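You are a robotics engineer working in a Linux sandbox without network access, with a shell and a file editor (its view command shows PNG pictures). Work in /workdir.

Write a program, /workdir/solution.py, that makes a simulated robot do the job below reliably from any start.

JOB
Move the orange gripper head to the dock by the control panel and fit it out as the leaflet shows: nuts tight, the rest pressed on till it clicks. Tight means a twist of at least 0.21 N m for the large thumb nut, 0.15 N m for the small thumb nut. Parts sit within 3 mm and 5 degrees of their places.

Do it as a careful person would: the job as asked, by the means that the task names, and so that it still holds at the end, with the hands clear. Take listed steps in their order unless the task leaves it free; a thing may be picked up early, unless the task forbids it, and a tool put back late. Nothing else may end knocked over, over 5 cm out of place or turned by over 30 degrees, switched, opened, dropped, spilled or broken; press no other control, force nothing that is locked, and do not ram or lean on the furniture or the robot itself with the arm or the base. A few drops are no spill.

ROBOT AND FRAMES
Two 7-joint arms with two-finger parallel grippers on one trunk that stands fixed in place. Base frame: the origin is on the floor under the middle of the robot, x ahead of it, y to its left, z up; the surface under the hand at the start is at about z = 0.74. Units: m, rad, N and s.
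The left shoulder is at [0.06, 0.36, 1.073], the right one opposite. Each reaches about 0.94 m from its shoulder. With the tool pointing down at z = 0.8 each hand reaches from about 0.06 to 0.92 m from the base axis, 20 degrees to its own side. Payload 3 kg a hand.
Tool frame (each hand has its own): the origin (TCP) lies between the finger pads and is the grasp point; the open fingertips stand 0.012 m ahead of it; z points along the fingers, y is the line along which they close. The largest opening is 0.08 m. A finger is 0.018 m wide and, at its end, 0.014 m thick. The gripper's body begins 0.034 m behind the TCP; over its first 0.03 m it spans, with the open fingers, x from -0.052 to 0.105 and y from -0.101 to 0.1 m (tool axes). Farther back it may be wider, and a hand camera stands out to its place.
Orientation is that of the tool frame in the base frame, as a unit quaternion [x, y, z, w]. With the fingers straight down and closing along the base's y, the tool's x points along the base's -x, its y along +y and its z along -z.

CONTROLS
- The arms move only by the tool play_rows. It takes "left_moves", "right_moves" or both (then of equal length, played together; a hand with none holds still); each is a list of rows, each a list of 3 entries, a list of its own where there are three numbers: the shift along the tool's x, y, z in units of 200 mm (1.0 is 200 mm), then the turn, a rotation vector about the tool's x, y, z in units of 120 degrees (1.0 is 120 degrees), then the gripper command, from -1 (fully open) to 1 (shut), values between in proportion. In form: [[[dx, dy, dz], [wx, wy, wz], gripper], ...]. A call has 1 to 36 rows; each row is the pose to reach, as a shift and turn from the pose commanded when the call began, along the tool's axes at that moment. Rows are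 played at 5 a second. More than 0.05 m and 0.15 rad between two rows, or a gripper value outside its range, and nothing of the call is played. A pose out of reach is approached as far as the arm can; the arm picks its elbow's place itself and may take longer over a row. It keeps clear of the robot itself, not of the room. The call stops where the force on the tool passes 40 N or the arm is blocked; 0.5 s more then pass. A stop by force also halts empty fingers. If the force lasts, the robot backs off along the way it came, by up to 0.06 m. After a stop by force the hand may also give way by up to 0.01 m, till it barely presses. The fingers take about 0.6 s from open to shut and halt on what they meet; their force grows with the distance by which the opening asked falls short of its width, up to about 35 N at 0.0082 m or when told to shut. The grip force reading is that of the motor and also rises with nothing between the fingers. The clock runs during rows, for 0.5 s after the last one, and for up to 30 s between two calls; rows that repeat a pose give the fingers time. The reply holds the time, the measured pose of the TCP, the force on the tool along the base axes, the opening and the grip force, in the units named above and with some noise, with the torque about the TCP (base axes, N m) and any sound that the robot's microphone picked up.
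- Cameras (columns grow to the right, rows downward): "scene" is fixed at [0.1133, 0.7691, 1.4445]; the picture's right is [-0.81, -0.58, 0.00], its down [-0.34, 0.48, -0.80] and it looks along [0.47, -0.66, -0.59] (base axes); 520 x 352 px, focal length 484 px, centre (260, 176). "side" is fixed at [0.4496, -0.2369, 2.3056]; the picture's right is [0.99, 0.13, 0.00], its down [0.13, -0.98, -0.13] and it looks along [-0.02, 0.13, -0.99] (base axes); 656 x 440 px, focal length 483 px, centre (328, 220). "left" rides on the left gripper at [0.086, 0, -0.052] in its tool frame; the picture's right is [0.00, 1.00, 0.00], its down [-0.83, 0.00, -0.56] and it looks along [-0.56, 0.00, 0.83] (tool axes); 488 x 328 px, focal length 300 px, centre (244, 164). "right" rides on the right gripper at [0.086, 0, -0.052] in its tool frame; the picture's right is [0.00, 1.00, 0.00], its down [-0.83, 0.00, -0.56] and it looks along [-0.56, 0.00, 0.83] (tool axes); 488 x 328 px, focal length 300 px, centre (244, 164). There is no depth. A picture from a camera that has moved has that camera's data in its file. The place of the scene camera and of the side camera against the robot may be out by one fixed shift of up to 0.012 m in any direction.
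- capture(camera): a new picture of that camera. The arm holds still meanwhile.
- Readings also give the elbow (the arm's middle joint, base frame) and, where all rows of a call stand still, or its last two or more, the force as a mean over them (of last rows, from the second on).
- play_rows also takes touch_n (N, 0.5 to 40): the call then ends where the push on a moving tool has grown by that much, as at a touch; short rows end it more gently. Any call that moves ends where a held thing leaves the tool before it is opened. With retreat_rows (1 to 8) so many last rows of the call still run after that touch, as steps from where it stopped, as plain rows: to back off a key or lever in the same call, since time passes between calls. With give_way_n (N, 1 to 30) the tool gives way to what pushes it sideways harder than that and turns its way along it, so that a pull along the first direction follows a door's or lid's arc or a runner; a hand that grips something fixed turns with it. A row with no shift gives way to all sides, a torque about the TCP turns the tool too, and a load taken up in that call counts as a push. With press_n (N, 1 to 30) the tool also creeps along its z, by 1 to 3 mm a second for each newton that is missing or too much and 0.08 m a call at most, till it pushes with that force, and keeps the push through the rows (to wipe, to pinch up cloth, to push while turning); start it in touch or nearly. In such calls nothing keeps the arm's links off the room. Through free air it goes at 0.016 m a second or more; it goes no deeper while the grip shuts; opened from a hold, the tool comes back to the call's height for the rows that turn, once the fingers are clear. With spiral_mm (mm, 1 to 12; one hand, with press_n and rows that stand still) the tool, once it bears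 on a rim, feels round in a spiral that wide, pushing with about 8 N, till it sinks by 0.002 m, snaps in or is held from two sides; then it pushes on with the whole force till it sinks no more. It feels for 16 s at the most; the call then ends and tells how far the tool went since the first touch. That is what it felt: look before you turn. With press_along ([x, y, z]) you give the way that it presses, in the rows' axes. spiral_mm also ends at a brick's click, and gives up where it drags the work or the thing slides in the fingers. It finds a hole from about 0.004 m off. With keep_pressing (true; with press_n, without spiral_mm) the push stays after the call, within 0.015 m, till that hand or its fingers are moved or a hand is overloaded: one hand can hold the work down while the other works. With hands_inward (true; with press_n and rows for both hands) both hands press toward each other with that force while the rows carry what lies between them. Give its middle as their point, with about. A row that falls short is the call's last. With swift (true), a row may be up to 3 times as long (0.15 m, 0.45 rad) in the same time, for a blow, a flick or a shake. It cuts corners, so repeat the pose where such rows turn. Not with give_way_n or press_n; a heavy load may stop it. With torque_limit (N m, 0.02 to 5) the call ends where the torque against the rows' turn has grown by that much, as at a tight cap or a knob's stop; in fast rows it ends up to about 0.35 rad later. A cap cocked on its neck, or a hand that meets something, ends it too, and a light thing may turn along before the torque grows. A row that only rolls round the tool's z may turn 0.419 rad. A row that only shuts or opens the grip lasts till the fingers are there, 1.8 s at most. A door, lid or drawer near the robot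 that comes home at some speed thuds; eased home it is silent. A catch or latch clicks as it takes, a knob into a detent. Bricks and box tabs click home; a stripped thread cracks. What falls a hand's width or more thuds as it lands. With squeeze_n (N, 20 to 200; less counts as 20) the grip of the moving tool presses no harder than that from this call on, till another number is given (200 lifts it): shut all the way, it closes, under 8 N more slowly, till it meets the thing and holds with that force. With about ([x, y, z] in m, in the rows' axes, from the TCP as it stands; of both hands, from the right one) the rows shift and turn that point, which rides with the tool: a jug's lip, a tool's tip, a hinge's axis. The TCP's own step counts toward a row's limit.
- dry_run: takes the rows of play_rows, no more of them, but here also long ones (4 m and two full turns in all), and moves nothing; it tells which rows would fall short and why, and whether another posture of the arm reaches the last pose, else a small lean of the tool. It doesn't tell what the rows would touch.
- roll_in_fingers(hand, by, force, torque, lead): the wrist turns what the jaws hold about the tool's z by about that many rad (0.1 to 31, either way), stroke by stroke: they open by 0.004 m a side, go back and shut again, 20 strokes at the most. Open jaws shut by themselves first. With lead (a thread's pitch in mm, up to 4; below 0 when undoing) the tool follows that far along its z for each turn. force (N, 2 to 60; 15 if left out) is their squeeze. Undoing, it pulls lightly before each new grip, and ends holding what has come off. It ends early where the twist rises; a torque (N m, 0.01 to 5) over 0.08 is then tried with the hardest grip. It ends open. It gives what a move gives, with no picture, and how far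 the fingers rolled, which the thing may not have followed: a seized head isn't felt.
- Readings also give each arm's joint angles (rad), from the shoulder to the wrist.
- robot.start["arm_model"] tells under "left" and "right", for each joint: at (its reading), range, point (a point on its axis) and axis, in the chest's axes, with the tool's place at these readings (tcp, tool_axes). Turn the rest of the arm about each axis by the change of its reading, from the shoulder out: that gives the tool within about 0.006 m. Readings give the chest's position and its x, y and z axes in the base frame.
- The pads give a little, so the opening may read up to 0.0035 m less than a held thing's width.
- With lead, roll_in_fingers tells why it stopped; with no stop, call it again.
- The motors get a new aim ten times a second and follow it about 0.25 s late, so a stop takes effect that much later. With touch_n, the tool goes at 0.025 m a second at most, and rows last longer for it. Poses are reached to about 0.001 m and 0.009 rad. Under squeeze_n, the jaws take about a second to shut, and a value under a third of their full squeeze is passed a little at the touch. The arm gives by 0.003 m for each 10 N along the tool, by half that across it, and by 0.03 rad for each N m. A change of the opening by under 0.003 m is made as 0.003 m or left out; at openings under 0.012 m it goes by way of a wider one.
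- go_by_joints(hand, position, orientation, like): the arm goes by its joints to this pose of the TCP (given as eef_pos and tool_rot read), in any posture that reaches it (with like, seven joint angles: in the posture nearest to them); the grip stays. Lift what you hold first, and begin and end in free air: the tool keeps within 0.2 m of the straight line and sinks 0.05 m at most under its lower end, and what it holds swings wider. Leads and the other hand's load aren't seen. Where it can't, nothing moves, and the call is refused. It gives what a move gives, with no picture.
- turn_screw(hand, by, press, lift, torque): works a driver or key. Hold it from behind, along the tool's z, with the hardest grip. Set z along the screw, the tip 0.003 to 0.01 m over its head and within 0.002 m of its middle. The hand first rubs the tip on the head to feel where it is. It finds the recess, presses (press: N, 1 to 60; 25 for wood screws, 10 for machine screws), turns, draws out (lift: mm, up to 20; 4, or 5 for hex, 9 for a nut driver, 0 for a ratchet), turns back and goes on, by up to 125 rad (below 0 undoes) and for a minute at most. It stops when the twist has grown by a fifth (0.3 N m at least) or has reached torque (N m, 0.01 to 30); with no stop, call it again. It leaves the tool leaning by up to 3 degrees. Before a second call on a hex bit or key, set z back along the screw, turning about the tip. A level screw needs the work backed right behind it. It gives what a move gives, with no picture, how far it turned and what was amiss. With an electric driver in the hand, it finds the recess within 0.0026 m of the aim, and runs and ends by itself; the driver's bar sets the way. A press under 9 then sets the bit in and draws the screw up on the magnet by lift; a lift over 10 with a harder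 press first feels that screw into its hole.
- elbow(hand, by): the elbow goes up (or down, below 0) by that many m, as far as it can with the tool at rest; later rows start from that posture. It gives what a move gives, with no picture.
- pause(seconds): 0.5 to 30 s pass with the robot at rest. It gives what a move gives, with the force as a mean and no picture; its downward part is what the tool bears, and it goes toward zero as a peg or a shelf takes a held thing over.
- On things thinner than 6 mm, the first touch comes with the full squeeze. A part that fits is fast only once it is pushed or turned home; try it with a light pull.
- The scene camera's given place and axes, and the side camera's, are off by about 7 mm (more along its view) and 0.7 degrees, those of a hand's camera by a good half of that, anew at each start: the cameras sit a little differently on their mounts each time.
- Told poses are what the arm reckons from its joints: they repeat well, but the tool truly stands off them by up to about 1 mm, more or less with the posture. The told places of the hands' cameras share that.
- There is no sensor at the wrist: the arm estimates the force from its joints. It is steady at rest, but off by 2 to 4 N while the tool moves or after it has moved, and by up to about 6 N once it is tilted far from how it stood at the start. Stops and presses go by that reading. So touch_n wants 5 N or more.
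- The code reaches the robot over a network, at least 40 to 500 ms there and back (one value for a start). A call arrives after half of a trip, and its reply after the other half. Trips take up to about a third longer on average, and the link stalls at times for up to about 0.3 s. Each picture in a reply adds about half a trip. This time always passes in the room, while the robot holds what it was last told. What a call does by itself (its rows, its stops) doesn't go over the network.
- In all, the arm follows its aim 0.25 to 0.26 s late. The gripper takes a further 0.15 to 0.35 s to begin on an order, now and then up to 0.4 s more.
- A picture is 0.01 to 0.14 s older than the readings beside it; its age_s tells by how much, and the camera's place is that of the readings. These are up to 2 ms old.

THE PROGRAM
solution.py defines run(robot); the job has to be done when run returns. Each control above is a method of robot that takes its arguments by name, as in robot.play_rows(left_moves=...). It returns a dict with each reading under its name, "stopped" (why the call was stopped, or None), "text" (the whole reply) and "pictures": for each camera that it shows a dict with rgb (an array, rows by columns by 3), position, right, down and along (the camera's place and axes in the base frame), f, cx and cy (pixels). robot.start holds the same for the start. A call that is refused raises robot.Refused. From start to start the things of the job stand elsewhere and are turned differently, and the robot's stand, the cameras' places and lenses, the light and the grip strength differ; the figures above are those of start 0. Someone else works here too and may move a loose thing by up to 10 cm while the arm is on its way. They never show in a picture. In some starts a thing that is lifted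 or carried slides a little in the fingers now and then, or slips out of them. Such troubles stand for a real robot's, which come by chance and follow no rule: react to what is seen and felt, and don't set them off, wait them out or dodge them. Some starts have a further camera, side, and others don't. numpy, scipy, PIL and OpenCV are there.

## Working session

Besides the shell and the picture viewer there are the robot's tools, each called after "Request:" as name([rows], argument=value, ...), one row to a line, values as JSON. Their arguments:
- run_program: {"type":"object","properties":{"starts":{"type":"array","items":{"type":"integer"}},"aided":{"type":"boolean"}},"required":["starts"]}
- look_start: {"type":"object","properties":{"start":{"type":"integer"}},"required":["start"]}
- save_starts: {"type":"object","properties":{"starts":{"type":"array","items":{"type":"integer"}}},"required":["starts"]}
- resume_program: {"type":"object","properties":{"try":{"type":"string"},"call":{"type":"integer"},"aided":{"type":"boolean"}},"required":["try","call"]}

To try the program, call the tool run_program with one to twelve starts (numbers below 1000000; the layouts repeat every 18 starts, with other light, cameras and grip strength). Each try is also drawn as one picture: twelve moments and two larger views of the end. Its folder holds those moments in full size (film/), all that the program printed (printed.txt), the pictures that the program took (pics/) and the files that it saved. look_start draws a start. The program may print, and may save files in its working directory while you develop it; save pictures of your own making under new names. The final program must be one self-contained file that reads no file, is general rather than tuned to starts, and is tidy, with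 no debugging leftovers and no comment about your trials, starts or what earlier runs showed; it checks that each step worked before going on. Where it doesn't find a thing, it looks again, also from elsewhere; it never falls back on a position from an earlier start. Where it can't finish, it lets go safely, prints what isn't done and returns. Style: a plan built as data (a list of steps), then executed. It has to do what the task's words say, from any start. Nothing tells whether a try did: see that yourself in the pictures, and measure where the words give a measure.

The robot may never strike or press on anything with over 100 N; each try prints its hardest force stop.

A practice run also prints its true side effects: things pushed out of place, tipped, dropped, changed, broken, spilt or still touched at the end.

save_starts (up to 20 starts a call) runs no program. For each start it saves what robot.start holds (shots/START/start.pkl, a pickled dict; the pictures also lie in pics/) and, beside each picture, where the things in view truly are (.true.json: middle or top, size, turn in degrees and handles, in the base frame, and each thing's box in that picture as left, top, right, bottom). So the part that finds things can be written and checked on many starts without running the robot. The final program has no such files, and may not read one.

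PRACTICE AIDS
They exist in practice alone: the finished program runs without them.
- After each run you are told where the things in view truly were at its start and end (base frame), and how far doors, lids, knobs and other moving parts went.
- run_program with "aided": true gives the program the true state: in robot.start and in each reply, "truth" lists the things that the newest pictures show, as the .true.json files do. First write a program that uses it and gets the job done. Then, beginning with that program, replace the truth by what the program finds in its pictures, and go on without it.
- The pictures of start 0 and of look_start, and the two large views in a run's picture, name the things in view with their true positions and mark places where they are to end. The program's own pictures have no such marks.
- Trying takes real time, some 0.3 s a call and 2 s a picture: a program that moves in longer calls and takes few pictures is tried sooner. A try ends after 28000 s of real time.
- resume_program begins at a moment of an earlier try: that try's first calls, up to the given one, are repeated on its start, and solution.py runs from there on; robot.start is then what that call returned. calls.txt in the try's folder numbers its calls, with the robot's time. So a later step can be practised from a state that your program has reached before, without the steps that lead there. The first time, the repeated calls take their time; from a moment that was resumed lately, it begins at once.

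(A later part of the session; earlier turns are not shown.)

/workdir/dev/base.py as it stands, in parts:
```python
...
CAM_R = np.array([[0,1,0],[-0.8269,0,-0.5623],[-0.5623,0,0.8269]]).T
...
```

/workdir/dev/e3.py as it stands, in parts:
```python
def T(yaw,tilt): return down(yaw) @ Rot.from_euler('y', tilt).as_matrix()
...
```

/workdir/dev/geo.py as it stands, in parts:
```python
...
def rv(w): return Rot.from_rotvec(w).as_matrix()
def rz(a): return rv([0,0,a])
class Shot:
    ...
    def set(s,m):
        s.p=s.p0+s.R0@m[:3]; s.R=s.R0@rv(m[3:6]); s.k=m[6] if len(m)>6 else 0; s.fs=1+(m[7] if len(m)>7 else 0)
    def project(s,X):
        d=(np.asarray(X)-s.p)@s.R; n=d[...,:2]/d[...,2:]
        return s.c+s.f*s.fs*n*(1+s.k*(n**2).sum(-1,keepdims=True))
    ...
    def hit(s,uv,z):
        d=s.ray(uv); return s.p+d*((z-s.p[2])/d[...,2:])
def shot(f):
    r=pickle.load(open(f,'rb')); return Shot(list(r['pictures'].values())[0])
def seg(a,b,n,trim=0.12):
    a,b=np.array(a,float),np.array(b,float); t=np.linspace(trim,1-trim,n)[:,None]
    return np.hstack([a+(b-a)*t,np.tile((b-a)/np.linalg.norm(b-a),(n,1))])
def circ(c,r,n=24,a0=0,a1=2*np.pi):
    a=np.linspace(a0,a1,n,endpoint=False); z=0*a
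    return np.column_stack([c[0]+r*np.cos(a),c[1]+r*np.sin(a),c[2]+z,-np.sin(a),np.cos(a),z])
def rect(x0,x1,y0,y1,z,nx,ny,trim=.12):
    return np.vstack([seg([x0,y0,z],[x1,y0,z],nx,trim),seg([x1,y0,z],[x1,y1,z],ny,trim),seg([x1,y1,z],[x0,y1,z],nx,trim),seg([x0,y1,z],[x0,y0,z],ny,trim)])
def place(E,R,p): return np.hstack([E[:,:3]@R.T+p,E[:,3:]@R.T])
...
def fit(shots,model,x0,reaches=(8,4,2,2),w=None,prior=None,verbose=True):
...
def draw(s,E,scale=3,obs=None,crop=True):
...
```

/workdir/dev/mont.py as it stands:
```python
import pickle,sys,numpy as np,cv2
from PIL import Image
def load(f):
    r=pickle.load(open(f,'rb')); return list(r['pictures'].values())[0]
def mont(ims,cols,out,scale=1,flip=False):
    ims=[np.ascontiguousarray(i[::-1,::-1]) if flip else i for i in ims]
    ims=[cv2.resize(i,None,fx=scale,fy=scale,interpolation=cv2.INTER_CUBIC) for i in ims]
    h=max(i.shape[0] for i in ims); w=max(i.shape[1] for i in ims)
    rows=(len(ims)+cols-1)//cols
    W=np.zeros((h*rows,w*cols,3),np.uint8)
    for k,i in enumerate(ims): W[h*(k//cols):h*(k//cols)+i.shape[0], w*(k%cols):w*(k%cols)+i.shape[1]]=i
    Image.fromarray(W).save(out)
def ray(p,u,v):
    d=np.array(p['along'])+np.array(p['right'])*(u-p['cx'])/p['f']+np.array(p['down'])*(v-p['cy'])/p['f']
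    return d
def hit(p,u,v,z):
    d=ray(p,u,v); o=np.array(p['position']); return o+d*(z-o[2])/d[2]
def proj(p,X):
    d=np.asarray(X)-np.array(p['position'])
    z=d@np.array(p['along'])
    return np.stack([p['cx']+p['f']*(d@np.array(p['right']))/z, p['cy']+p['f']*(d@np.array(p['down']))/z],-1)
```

Request:
run_program(starts=[0], aided=true)

```text
start 0: the program ran to its end; ended at 97 s after 91 calls; force stops 0; side effects: none; picture: runs/005_start0/film.png
truly, at the start (base frame, m): orange gripper head middle [0.412, 0.198, 0.795], turned 31.0 degrees; gripper finger middle [0.629, -0.243, 0.754], turned 71.0 degrees; gripper finger middle [0.563, -0.459, 0.754], turned 64.0 degrees; large thumb nut middle [0.33, -0.229, 0.75], turned 118.0 degrees; large thumb nut middle [0.381, -0.331, 0.75], turned 168.0 degrees; small thumb nut middle [0.528, -0.267, 0.749], turned 7.0 degrees; small thumb nut middle [0.463, -0.372, 0.749], turned 95.0 degrees; yellow part pusher middle [0.375, -0.004, 0.76], turned 165.0 degrees; black finger tip middle [0.463, -0.507, 0.757], turned -161.0 degrees; black finger tip middle [0.443, -0.265, 0.757], turned 82.0 degrees; black finger tip middle [0.404, -0.122, 0.757], turned 124.0 degrees; black finger tip middle [0.56, -0.558, 0.757], turned -89.0 degrees; blue air coupling middle [0.636, -0.438, 0.757], turned 41.0 degrees; blue air coupling middle [0.793, -0.269, 0.757], turned 155.0 degrees
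truly, at the end (base frame, m): orange gripper head middle [0.412, 0.198, 0.795], turned 31.0 degrees; gripper finger middle [0.629, -0.243, 0.754], turned 71.0 degrees; gripper finger middle [0.563, -0.459, 0.754], turned 64.0 degrees; large thumb nut middle [0.33, -0.229, 0.75], turned 118.0 degrees; large thumb nut middle [0.381, -0.331, 0.75], turned 168.0 degrees; small thumb nut middle [0.528, -0.267, 0.749], turned 7.0 degrees; small thumb nut middle [0.463, -0.372, 0.749], turned 95.0 degrees; yellow part pusher middle [0.375, -0.004, 0.76], turned 165.0 degrees; black finger tip middle [0.463, -0.507, 0.757], turned -161.0 degrees; black finger tip middle [0.443, -0.265, 0.757], turned 82.0 degrees; black finger tip middle [0.404, -0.122, 0.757], turned 124.0 degrees; black finger tip middle [0.56, -0.558, 0.757], turned -89.0 degrees; blue air coupling middle [0.636, -0.438, 0.757], turned 41.0 degrees; blue air coupling middle [0.793, -0.269, 0.757], turned 155.0 degrees
left 0 [-0.0002 -0.0002 -0.0003]
left 1 [-0.      0.      0.0001]
left 2 [-0.0001  0.0003  0.0002]
left 3 [-0.      0.0006 -0.001 ]
left 4 [ 0.0009  0.0001 -0.0002]
left 5 [ 0.      0.0001 -0.0001]
left 6 [ 0.0003  0.0004 -0.0007]
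left 7 [-0.0003  0.0006  0.    ]
left 0 [-0.0002 -0.0004  0.0002] [0.44787677 0.21955694 0.91864305]
left 1 [ 0.0002 -0.0002  0.0002] [0.49931467 0.25046394 0.86864442]
left 2 [-0.0006 -0.0002  0.0001] [0.39645459 0.18865938 0.86864442]
left 3 [-0.     -0.0006 -0.0005] [0.3941392  0.18726815 0.915111  ]
left 4 [-0.0003  0.0001 -0.0004] [0.33886479 0.15405593 0.91497899]
left 5 [ 0.0002  0.0001 -0.0003] [0.43358834 0.16213569 0.88864387]
left 6 [ 0.0004 -0.0001  0.    ] [0.44134042 0.22681868 0.898573  ]
left 7 [-0.0003  0.0007 -0.0004] [0.37276703 0.18561563 0.898573  ]
left 8 [ 0.0004  0.0011 -0.0006] [0.36799771 0.27110019 0.91497899]
left 9 [-0.0005  0.0007 -0.0009] [0.36515789 0.21040826 0.91586316]
right 0 [-0.0002  0.0001 -0.0001]
right 1 [-0.      0.0003  0.0001]
right 2 [ 0.0006  0.0004 -0.0003]
right 3 [-0.0005 -0.0003  0.0002]
right 4 [ 0.0001  0.0003 -0.0001]
right 5 [-0.0001 -0.0001  0.0001]
right 6 [ 0.0001  0.0006 -0.0008]
right 7 [ 0.     -0.0005  0.0006]
-0.5 0.06 0.0 75.6
0 0.04 0.1 77.7
0.3 0.028 0.0 79.5
0.5 0.02 0.1 81.6
0.6 0.016 0.0 83.2
0.7 0.012 0.1 84.8
1 0.0 27.6 86.7
[0.0003, 0, 0] [ 0.0002 -0.0006  0.0002] [-2.6  0.7  0. ]
[0.0006, 0, 0] [ 0.0002 -0.0006  0.0002] [-2.7  0.7  0. ]
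[0.001, 0, 0] [0.001  0.0001 0.0001] [-2.6  0.6 -0.2]
[0.002, 0, 0] [ 0.0028 -0.0002  0.0004] [-2.3  0.7 -0.4]
[0.001, 0, 0] [ 0.0005 -0.0002  0.    ] [-2.4  0.3 -0.4]
[0, 0, 0] [ 0.0006 -0.0002  0.0001] [-2.5  0.3 -0.4]
[0, 0.0005, 0] [0.0002 0.0005 0.0001] [-2.5  0.5 -0.5]
[0, 0.001, 0] [0.0002 0.0005 0.0002] [-2.5  0.4 -0.5]
[0, 0, 0] [-0.0002 -0.001  -0.0001] [-2.1  1.4  0.7]
[0, 0, -0.0005] [-0.0001 -0.0009  0.0001] [-2.2  1.4  0.7]
[0, 0, -0.001] [-0.0003 -0.0009 -0.0009] [-2.5  1.7  1.1]
[0, 0, -0.02] [ 0.     -0.0008 -0.0199] [-2.8  1.   1.9]
[0, 0, 0] [-0.0004 -0.0009  0.0002] [-2.4  0.9  2. ]
```

```bash
cd /workdir; python3 -c "
import sys; sys.path.insert(0,'dev')
from mont import *
d='runs/005_start0/'
mont([load(d+f'g{i}.pkl')['rgb'] for i in range(4)],2,'tmp/a.png',1.8,True)
mont([load(d+f'o{i}.pkl')['rgb'][200:,100:388] for i in (-.5,0,.3,.5,.7,1)],3,'tmp/b.png',2,False)
"
cat > tmp/t3.py <<'E'
import sys; sys.path.insert(0,'dev')
from geo import *
from mont import mont
from base import CAM_R
d='runs/005_start0/'
for h in('left','right'):
  S=[shot(d+f'{h}d{i}.pkl') for i in range(8)]
  for i,s in enumerate(S):
    m=pickle.load(open(d+f'{h}d{i}.pkl','rb'))['move']; R=Rot.from_quat(m[h+'_tool_rot']).as_matrix()
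    print(R.T@(s.p0-m[h+'_eef_pos']), Rot.from_matrix(R.T@s.R0@CAM_R.T).as_rotvec())
  yl=S[2].rgb@[.5,.5,-1]>90
  n,lab,st,cen=cv2.connectedComponentsWithStats(yl.astype(np.uint8))
  P=np.array([S[2].hit(c,.76) for c,a in zip(cen[1:],st[1:,4]) if 400<a<1000]); print(P)
  def model(x,s):
    s.set(np.r_[x[:6],x[14:16]])
    a,b,c,d=x[10:14]
    E=np.vstack([rect(min(sx*a,sx*b),max(sx*a,sx*b),min(sy*c,sy*d),max(sy*c,sy*d),0,4,10,.2) for sx in(-1,1) for sy in(-1,1)])
    return place(E,rz(x[9]),x[6:9])
  x0=np.r_[np.zeros(6),*(P[0]-[-.088,np.sign(P[0,1]+.04)*.067,0]),0,.082,.094,.05,.084,0,0]
  x,obs=fit(S,model,x0,(12,8,4,2,2),w=[.6,.5,-.3],prior=lambda x:np.r_[x[14:]*1e5,x[:6]*10])
  print(x); np.save(f'tmp/m5{h}.npy',x[:6])
  for s,(q,n,ok,b) in zip(S,obs):
    r=((s.project(model(x,s)[:,:3])-q)*n).sum(1)[ok]; print(np.linalg.lstsq(n[ok],r,rcond=None)[0], np.median(abs(r)))
E
python3 tmp/t3.py
```

```text
[ 0.0866 -0.0001 -0.053 ] [ 0.0004  0.0011 -0.001 ]
[ 0.0867 -0.0005 -0.0524] [0.0031 0.0013 0.0001]
[ 0.0868 -0.0005 -0.0527] [ 0.0001 -0.0027 -0.0035]
[ 0.0862 -0.     -0.0529] [-0.0002  0.0014 -0.0004]
[ 0.0865 -0.0003 -0.0525] [ 0.0016 -0.0011 -0.0024]
[ 0.0865  0.0001 -0.0528] [ 0.0011  0.0002 -0.0001]
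[ 0.0868  0.0002 -0.053 ] [ 0.0009  0.0011 -0.    ]
[ 0.0868 -0.0005 -0.0528] [ 0.0004  0.0013 -0.0012]
[[ 0.4404  0.0047  0.76  ]
 [ 0.4404 -0.1382  0.76  ]]
median resid 0.17445224836676915 780 sd [0.1025 0.1004 0.2166 0.3332 0.3759 0.3822 0.0409 0.0435 0.0778 0.4616 0.0656 0.073  0.054  0.0772 0.003  0.003 ]
[ 0.0034 -0.0025  0.0136 -0.0065  0.0049  0.0049  0.5302 -0.061   0.76   -0.0051  0.0822  0.094   0.0499  0.0839  0.      0.    ]
[0.2844 0.1059] 0.1406458251044027
[0.3802 0.1927] 0.22687937624010499
[-0.0931 -0.1877] 0.05599581395081593
[-0.5647  0.1944] 0.2661564795342862
[-0.3767 -0.1158] 0.3160915303549595
[ 0.0615 -0.1817] 0.14471938572636955
[-0.2275 -0.2639] 0.16990398560334444
[ 0.2314 -0.062 ] 0.13649705000445542
[ 0.0862 -0.0014 -0.0528] [-0.     -0.0005 -0.0007]
[ 0.0863 -0.0016 -0.0527] [ 0.0013  0.001  -0.0021]
[ 0.0866 -0.0019 -0.0525] [ 0.0017  0.0008 -0.0016]
[ 0.086  -0.0009 -0.0529] [ 0.0007  0.0011 -0.0014]
[ 0.0876 -0.0008 -0.0524] [-0.0012  0.0007  0.0006]
[ 0.088  -0.0009 -0.0513] [ 0.0015 -0.001  -0.0007]
[ 0.0853 -0.0002 -0.0532] [ 0.0013 -0.0009 -0.0002]
[ 0.0849 -0.0002 -0.0525] [ 0.001  -0.0004 -0.0011]
[[ 0.3739  0.002   0.76  ]
 [ 0.4404 -0.1243  0.76  ]
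 [ 0.4412  0.0088  0.76  ]]
median resid 0.6755458150049638 169 sd [0.4698 0.4967 0.5924 1.5915 1.6621 1.082  0.1682 0.1291 0.3898 2.2701 0.279  0.3027 0.2325 0.1757 0.003  0.003 ]
[-0.0022 -0.0109  0.0079 -0.0438 -0.0089 -0.0097  0.4561 -0.0692  0.7663  0.0998  0.059   0.0894  0.0547  0.0846  0.     -0.    ]
[-0.0192 -0.0148] 0.5452272477132147
[-0.1309 -0.1419] 0.5984027727837458
[70.2742 -6.0896] 0.49509716740794285
[-1.2847 -0.5915] 1.0399669240535414
[-0.1327  0.2575] 1.0287631237078714
[0.3653 0.5   ] 1.2301448542385591
[ 0.3818 -0.5115] 0.853525188469226
[-0.5818 -0.0673] 0.9906301214659199
```

View /workdir/tmp/a.png

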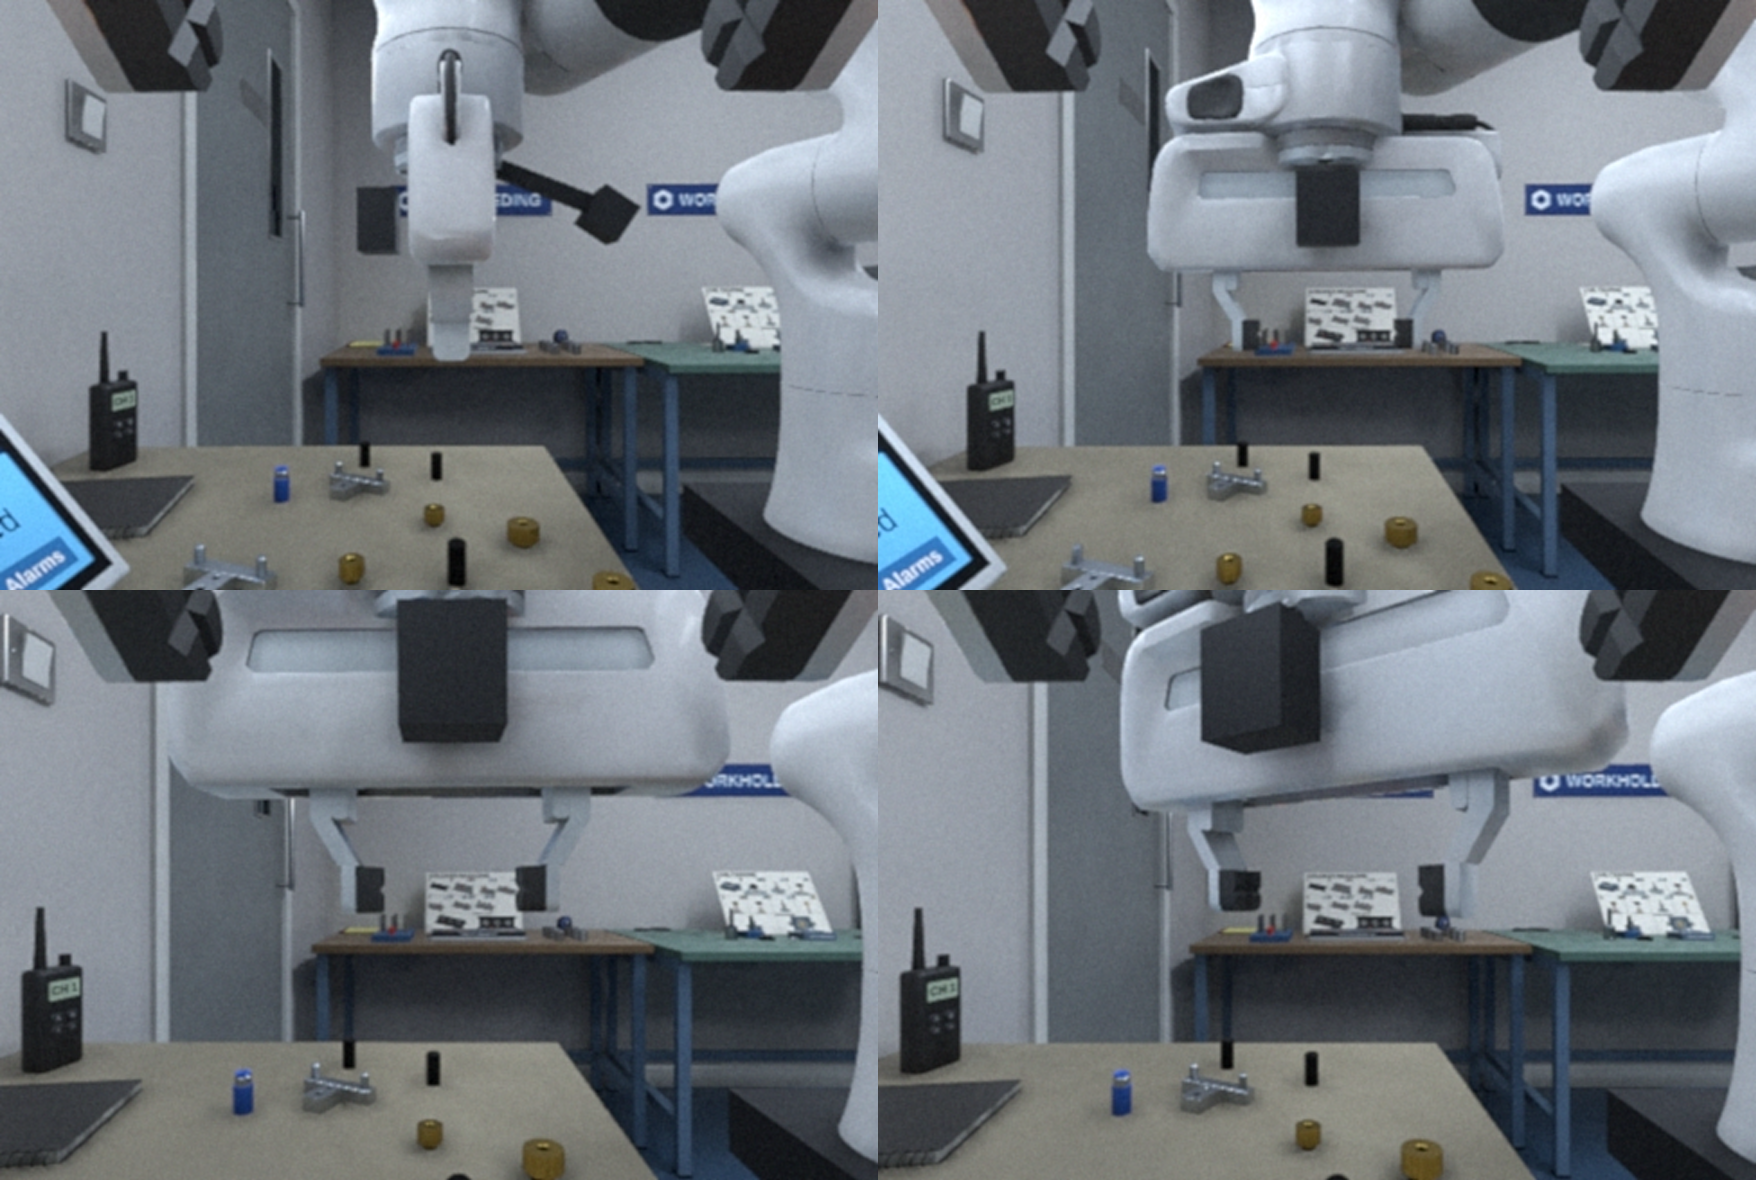

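View /workdir/tmp/b.png

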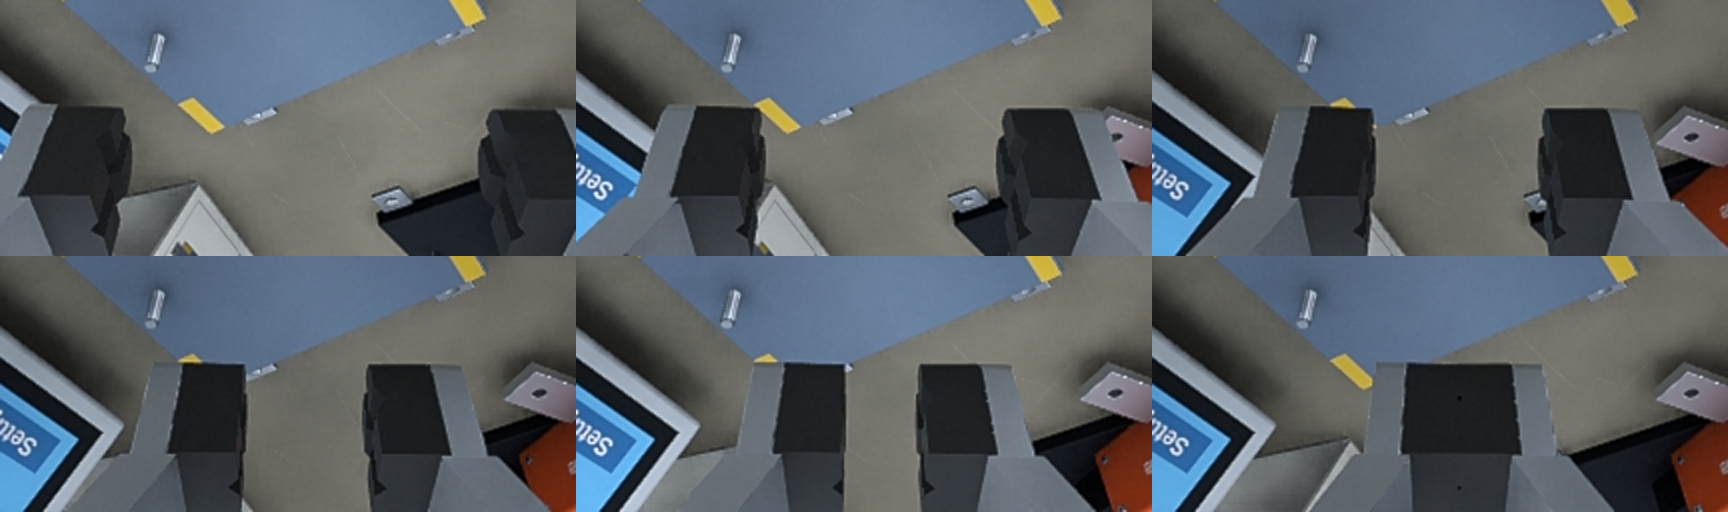

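```bash
cd /workdir; cat > tmp/t4.py <<'E'
import sys; sys.path.insert(0,'dev')
from geo import *
from mont import mont
d='runs/005_start0/'
S=[shot(d+f'h{i}.pkl') for i in range(10)]
m=np.load('tmp/m5left.npy')
for s in S: s.set(m)
R0=rz(np.radians(31)); p0=np.array([.412,.198,.752])
# rectified view onto the head's mid plane (x-z) and top planes
def rect_view(s,o,ex,ey,xr,yr,res=.0002):
    X,Y=np.meshgrid(np.arange(*xr,res),np.arange(yr[1],yr[0],-res))
    P=(o+X[...,None]*ex+Y[...,None]*ey)@R0.T+p0
    uv=s.project(P).astype(np.float32)
    im=np.clip(cv2.remap(s.rgb,uv[...,0],uv[...,1],cv2.INTER_CUBIC)*1.3,0,255).astype(np.uint8)
    for x in np.arange(np.ceil(xr[0]*100),xr[1]*100):
        u=int((x/100-xr[0])/res); im[:,u]=im[:,u]*.6+np.array([0,100,0]); cv2.putText(im,str(int(x*10)),(u+2,12),0,.4,(255,255,0))
    for y in np.arange(np.ceil(yr[0]*100),yr[1]*100):
        v=min(int((yr[1]-y/100)/res),im.shape[0]-1); im[v]=im[v]*.6+np.array([0,100,0]); cv2.putText(im,str(int(y*10)),(2,v-2),0,.4,(255,255,0))
    return im
if __name__=='__main__':
  mont([s.rgb.astype(np.uint8) for s in S],4,'tmp/a.png',1,True)
  mont([rect_view(S[8],np.zeros(3),np.array([1,0,0]),np.array([0,0,1]),(-.115,.115),(-.01,.1),.00015)],1,'tmp/b.png')
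E
python3 tmp/t4.py
```

```text
(no output)
```

View /workdir/tmp/a.png

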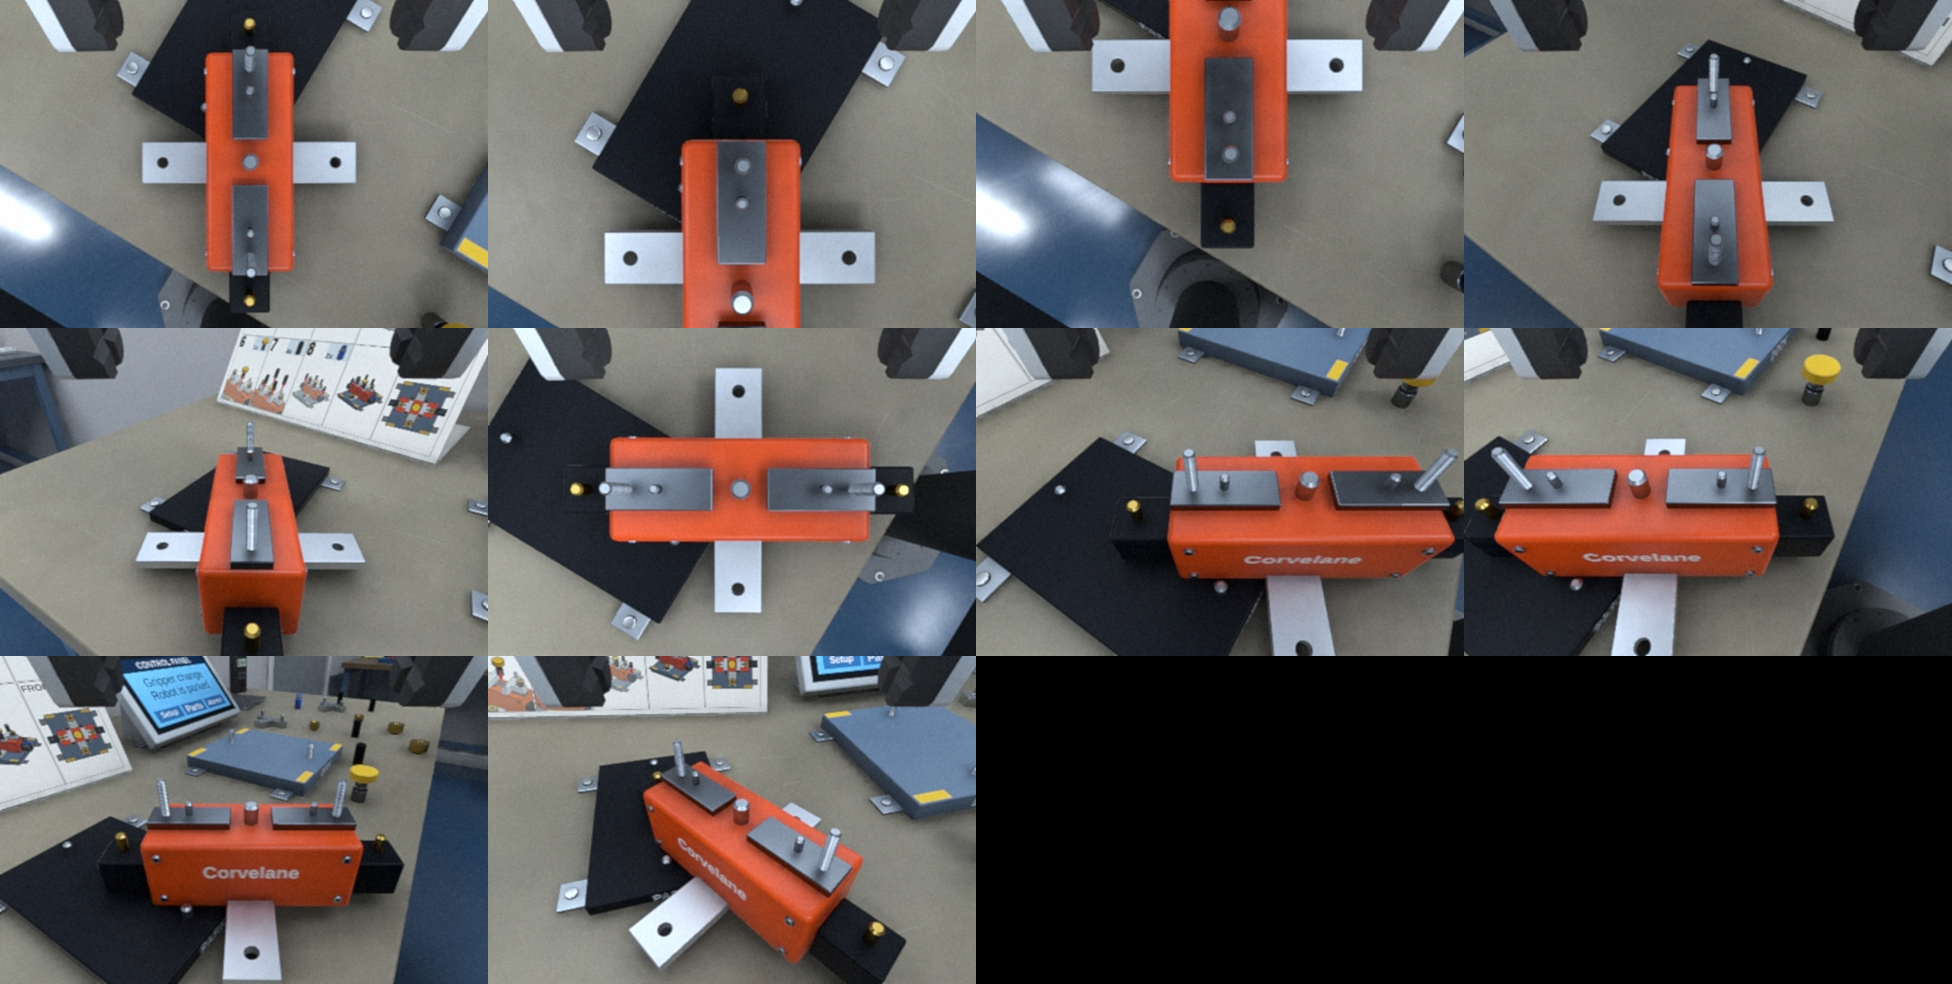

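View /workdir/tmp/b.png

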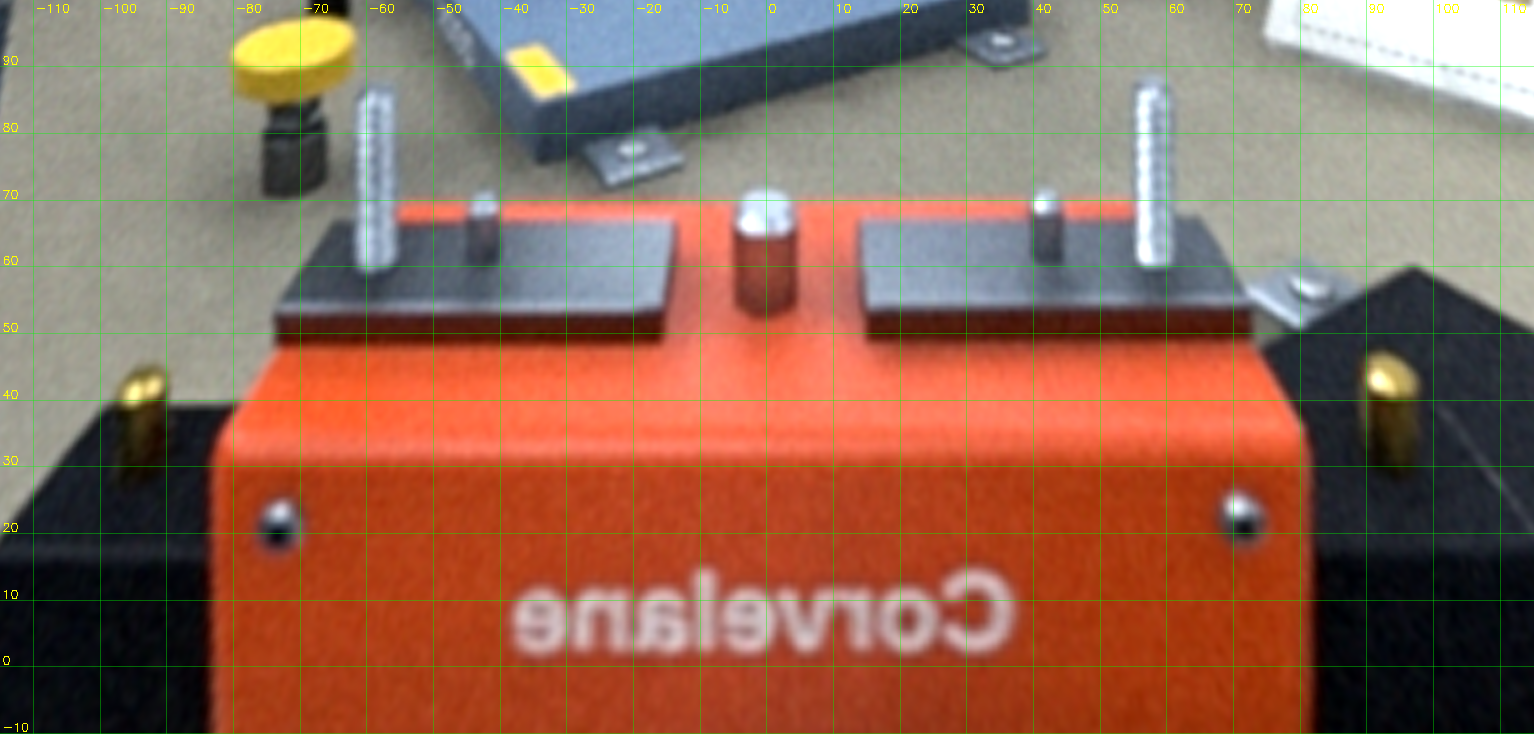

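```bash
cd /workdir; cat > tmp/t5.py <<'E'
import sys; sys.path.insert(0,'dev'); sys.path.insert(0,'tmp')
from geo import *
from mont import mont
d='runs/005_start0/'
S=[shot(d+f'h{i}.pkl') for i in (0,1,2,3,5,6,7,9)]
m=np.load('tmp/m5left.npy')
for s in S: s.set(m)
names='x y z rx ry yaw barx bary barz holey holer jx0 jx1 jy jz nipx nipz nipr'.split()
def model(x,s):
    R=rz(x[5])@rv([x[3],x[4],0]); g=dict(zip(names,x)); E=[]
    for sg in(-1,1):
        z=g['barz']
        E+=[circ([0,sg*g['holey'],z],g['holer'],20), seg([-g['barx'],sg*g['bary'],z],[g['barx'],sg*g['bary'],z],8)]
        E+=[seg([k*g['barx'],sg*.05,z],[k*g['barx'],sg*g['bary'],z],8) for k in(-1,1)]
        E+=[seg([sg*g['jx0'],-g['jy'],g['jz']],[sg*g['jx0'],g['jy'],g['jz']],6)]
        E+=[seg([sg*g['jx0'],k*g['jy'],g['jz']],[sg*.05,k*g['jy'],g['jz']],8) for k in(-1,1)]
        E+=[circ([sg*g['nipx'],0,g['nipz']],g['nipr'],12)]
    return place(np.vstack(E),R,x[:3])
x0=[.412,.198,.752,0,0,np.radians(31),.016,.084,.008,.066,.0047,.0145,.068,.011,.062,.0935,.043,.0033]
x,obs=fit(S,model,x0,(4,3,2,1.5),prior=lambda x:np.r_[(x[2]-.752)*1e5,(x[12]-.068)*1e3])
for n,v in zip(names,x): print(n,round(v*1000,2),end='; ')
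mont([draw(s,model(x,s),2,o,False)[:,150:830] for s,o in zip(S,obs)][:6],3,'tmp/a.png')
import t4
t4.R0=rz(x[5]); t4.p0=x[:3]
e=np.eye(3)
mont([t4.rect_view(t4.S[0],e[2]*.056,e[0],e[1],(-.115,.115),(-.04,.04),.00015),t4.rect_view(t4.S[6],e[2]*0,e[0],e[2],(-.115,.115),(0.02,.1),.00015),t4.rect_view(t4.S[8],e[1]*.028,e[0],e[2],(-.115,.115),(-0.01,.07),.00015)],1,'tmp/b.png')
E
python3 tmp/t5.py
```

```text
median resid 0.3264058933523154 965 sd [0.0196 0.0198 0.003  0.4118 0.7158 0.2424 0.0234 0.0512 0.0619 0.0411 0.0228 0.0338 0.3    0.0282 0.0774 0.0622 0.1339 0.0374]
x 411.85; y 197.88; z 752.0; rx -1.36; ry -1.53; yaw 536.36; barx 16.11; bary 84.48; barz 7.36; holey 68.49; holer 4.39; jx0 14.49; jx1 68.0; jy 10.67; jz 60.95; nipx 93.12; nipz 43.55; nipr 3.66; 
```

View /workdir/tmp/b.png

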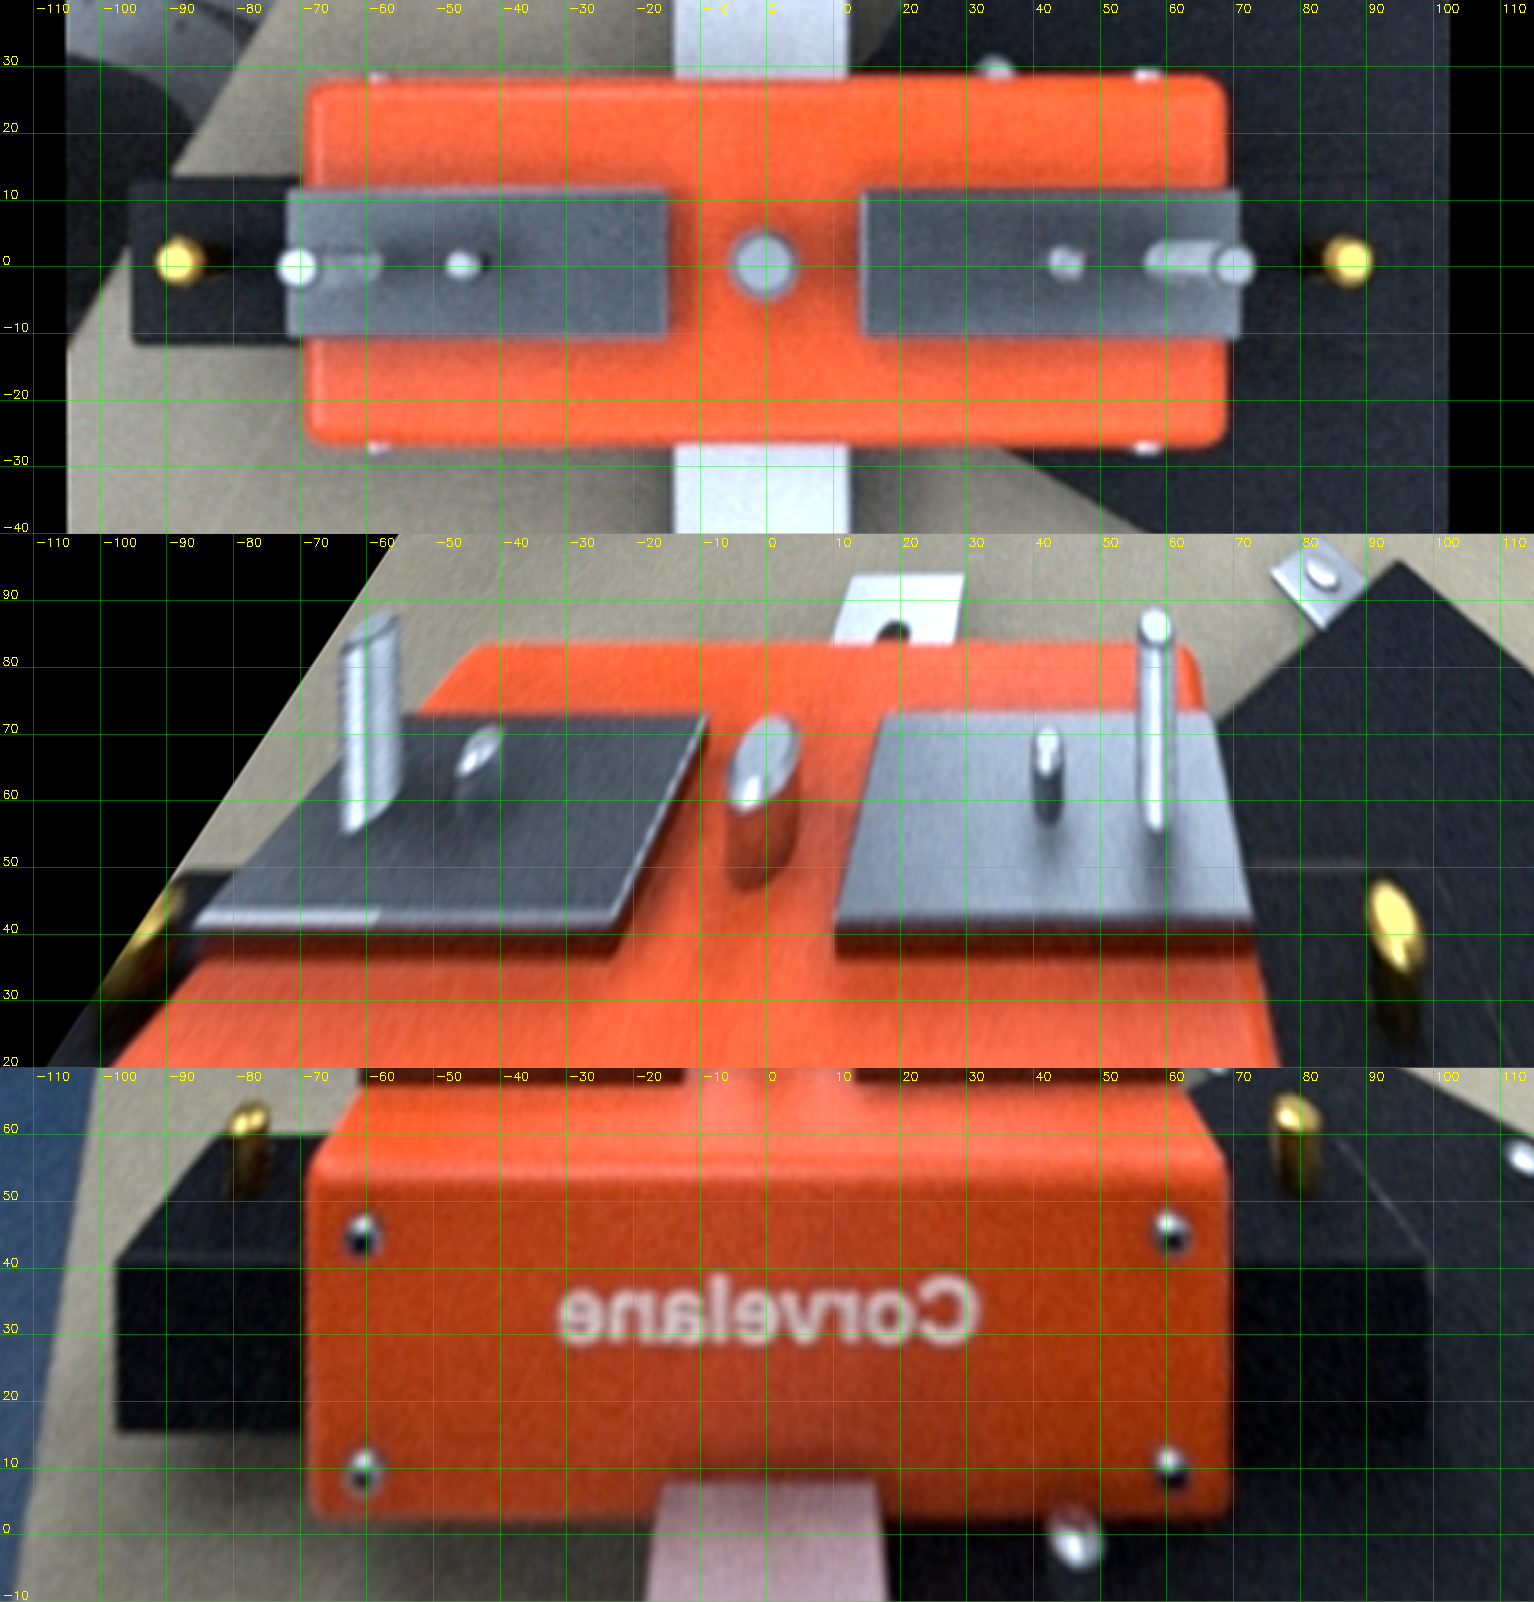

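```bash
cd /workdir; cat > tmp/t6.py <<'E'
import sys; sys.path.insert(0,'dev'); sys.path.insert(0,'tmp')
from geo import *
from mont import mont
import t4
d='runs/004_start3/'
S=[shot(d+f'd{i}.pkl') for i in range(6)]
MK=np.vstack([rect(min(sx*.082,sx*.094),max(sx*.082,sx*.094),min(sy*.05,sy*.084),max(sy*.05,sy*.084),0,4,10,.2) for sx in(-1,1) for sy in(-1,1)])
def model(x,s):
    s.set(x[:6]); return place(MK,rz(x[9]),x[6:9])
x,obs=fit(S,model,np.r_[np.zeros(6),.4775,.14,.76,0],(8,4,2,2),w=[.6,.5,-.3]); print(x); m=x[:6]; dock=x[6:]
P=[shot(d+f'p{i}.pkl') for i in range(18)]
for s in P+S: s.set(m)
names='x y yaw z h1 r1 h2 r2 x0 x1 w L x2 pinx piny pinz pinr'.split()
def fm(x,s):
    g=dict(zip(names,x)); z=g['z']
    E=[circ([g['h1'],0,z],g['r1']),circ([g['h2'],0,z],g['r2'])]
    E+=[seg([g['x0'],-g['L'],z],[g['x0'],g['L'],z],12,.25),seg([g['x2'],-g['w'],z],[g['x2'],g['w'],z],6)]
    for k in(-1,1):
        E+=[seg([g['x1'],k*g['w'],z],[g['x2'],k*g['w'],z],8),seg([g['x1'],k*g['w'],z],[g['x1'],k*.025,z],5),seg([g['x0'],k*g['L'],z],[g['x1'],k*g['L'],z],5)]
        E+=[circ([g['pinx'],k*g['piny'],g['pinz']],g['pinr'],16)]
    return place(np.vstack(E),rz(x[2]),[x[0],x[1],.74])
x0=[.422,-.07,np.radians(-73),.014,-.003,.003,.013,.0035,-.025,-.009,.011,.039,.025,-.017,.031,.028,.004]
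x,obs=fit(P[:3],fm,x0,(5,3,2,1.5),prior=lambda x:[(x[8]+x[12])*1e5])
for n,v in zip(names,x): print(n,round(v*1000,2),end='; ')
e=np.eye(3)
ims=[]
t4.R0=rz(x[2]); t4.p0=np.array([x[0],x[1],.74])
ims.append(draw(P[0],fm(x,P[0]),3,obs[0]));ims.append(draw(P[1],fm(x,P[1]),3,obs[1]))
t4.R0=np.eye(3)
for i,c in zip((5,8,11,14,17),([0.457,-0.005],[0.397,-0.163],[0.412,0.256],[0.537,-0.253],[0.621,-0.211])):
    t4.p0=np.array([*c,.74]); ims.append(t4.rect_view(P[i],e[2]*0,-e[1],e[2],(-.022,.022),(-.01,.055),.00014))
t4.p0=dock[:3]; t4.R0=rz(dock[3])
ims.append(t4.rect_view(S[0],e[2]*0,e[0],e[2],(-.09,-.045),(-.01,.05),.00014))
mont(ims,4,'tmp/a.png')
E
python3 tmp/t6.py
```

```text
median resid 0.3358180560183151 622 sd [0.1948 0.1505 0.1002 0.6058 0.7994 1.5015 0.0311 0.0362 0.0848 1.5975]
[ 0.0009 -0.0009  0.0003 -0.001  -0.0005  0.0053  0.4775  0.1408  0.7605 -0.007 ]
median resid 0.18033584599477112 391 sd [0.0275 0.0345 0.7914 0.0416 0.0508 0.0265 0.0516 0.0279 0.0366 0.074  0.0312 0.0552 0.0366 0.0477 0.035  0.0618 0.0232]
x 420.49; y -69.59; yaw -1286.0; z 14.5; h1 -2.19; r1 2.94; h2 13.99; r2 3.43; x0 -24.97; x1 -9.52; w 11.14; L 39.14; x2 24.97; pinx -17.28; piny 30.31; pinz 27.54; pinr 4.04; 
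```

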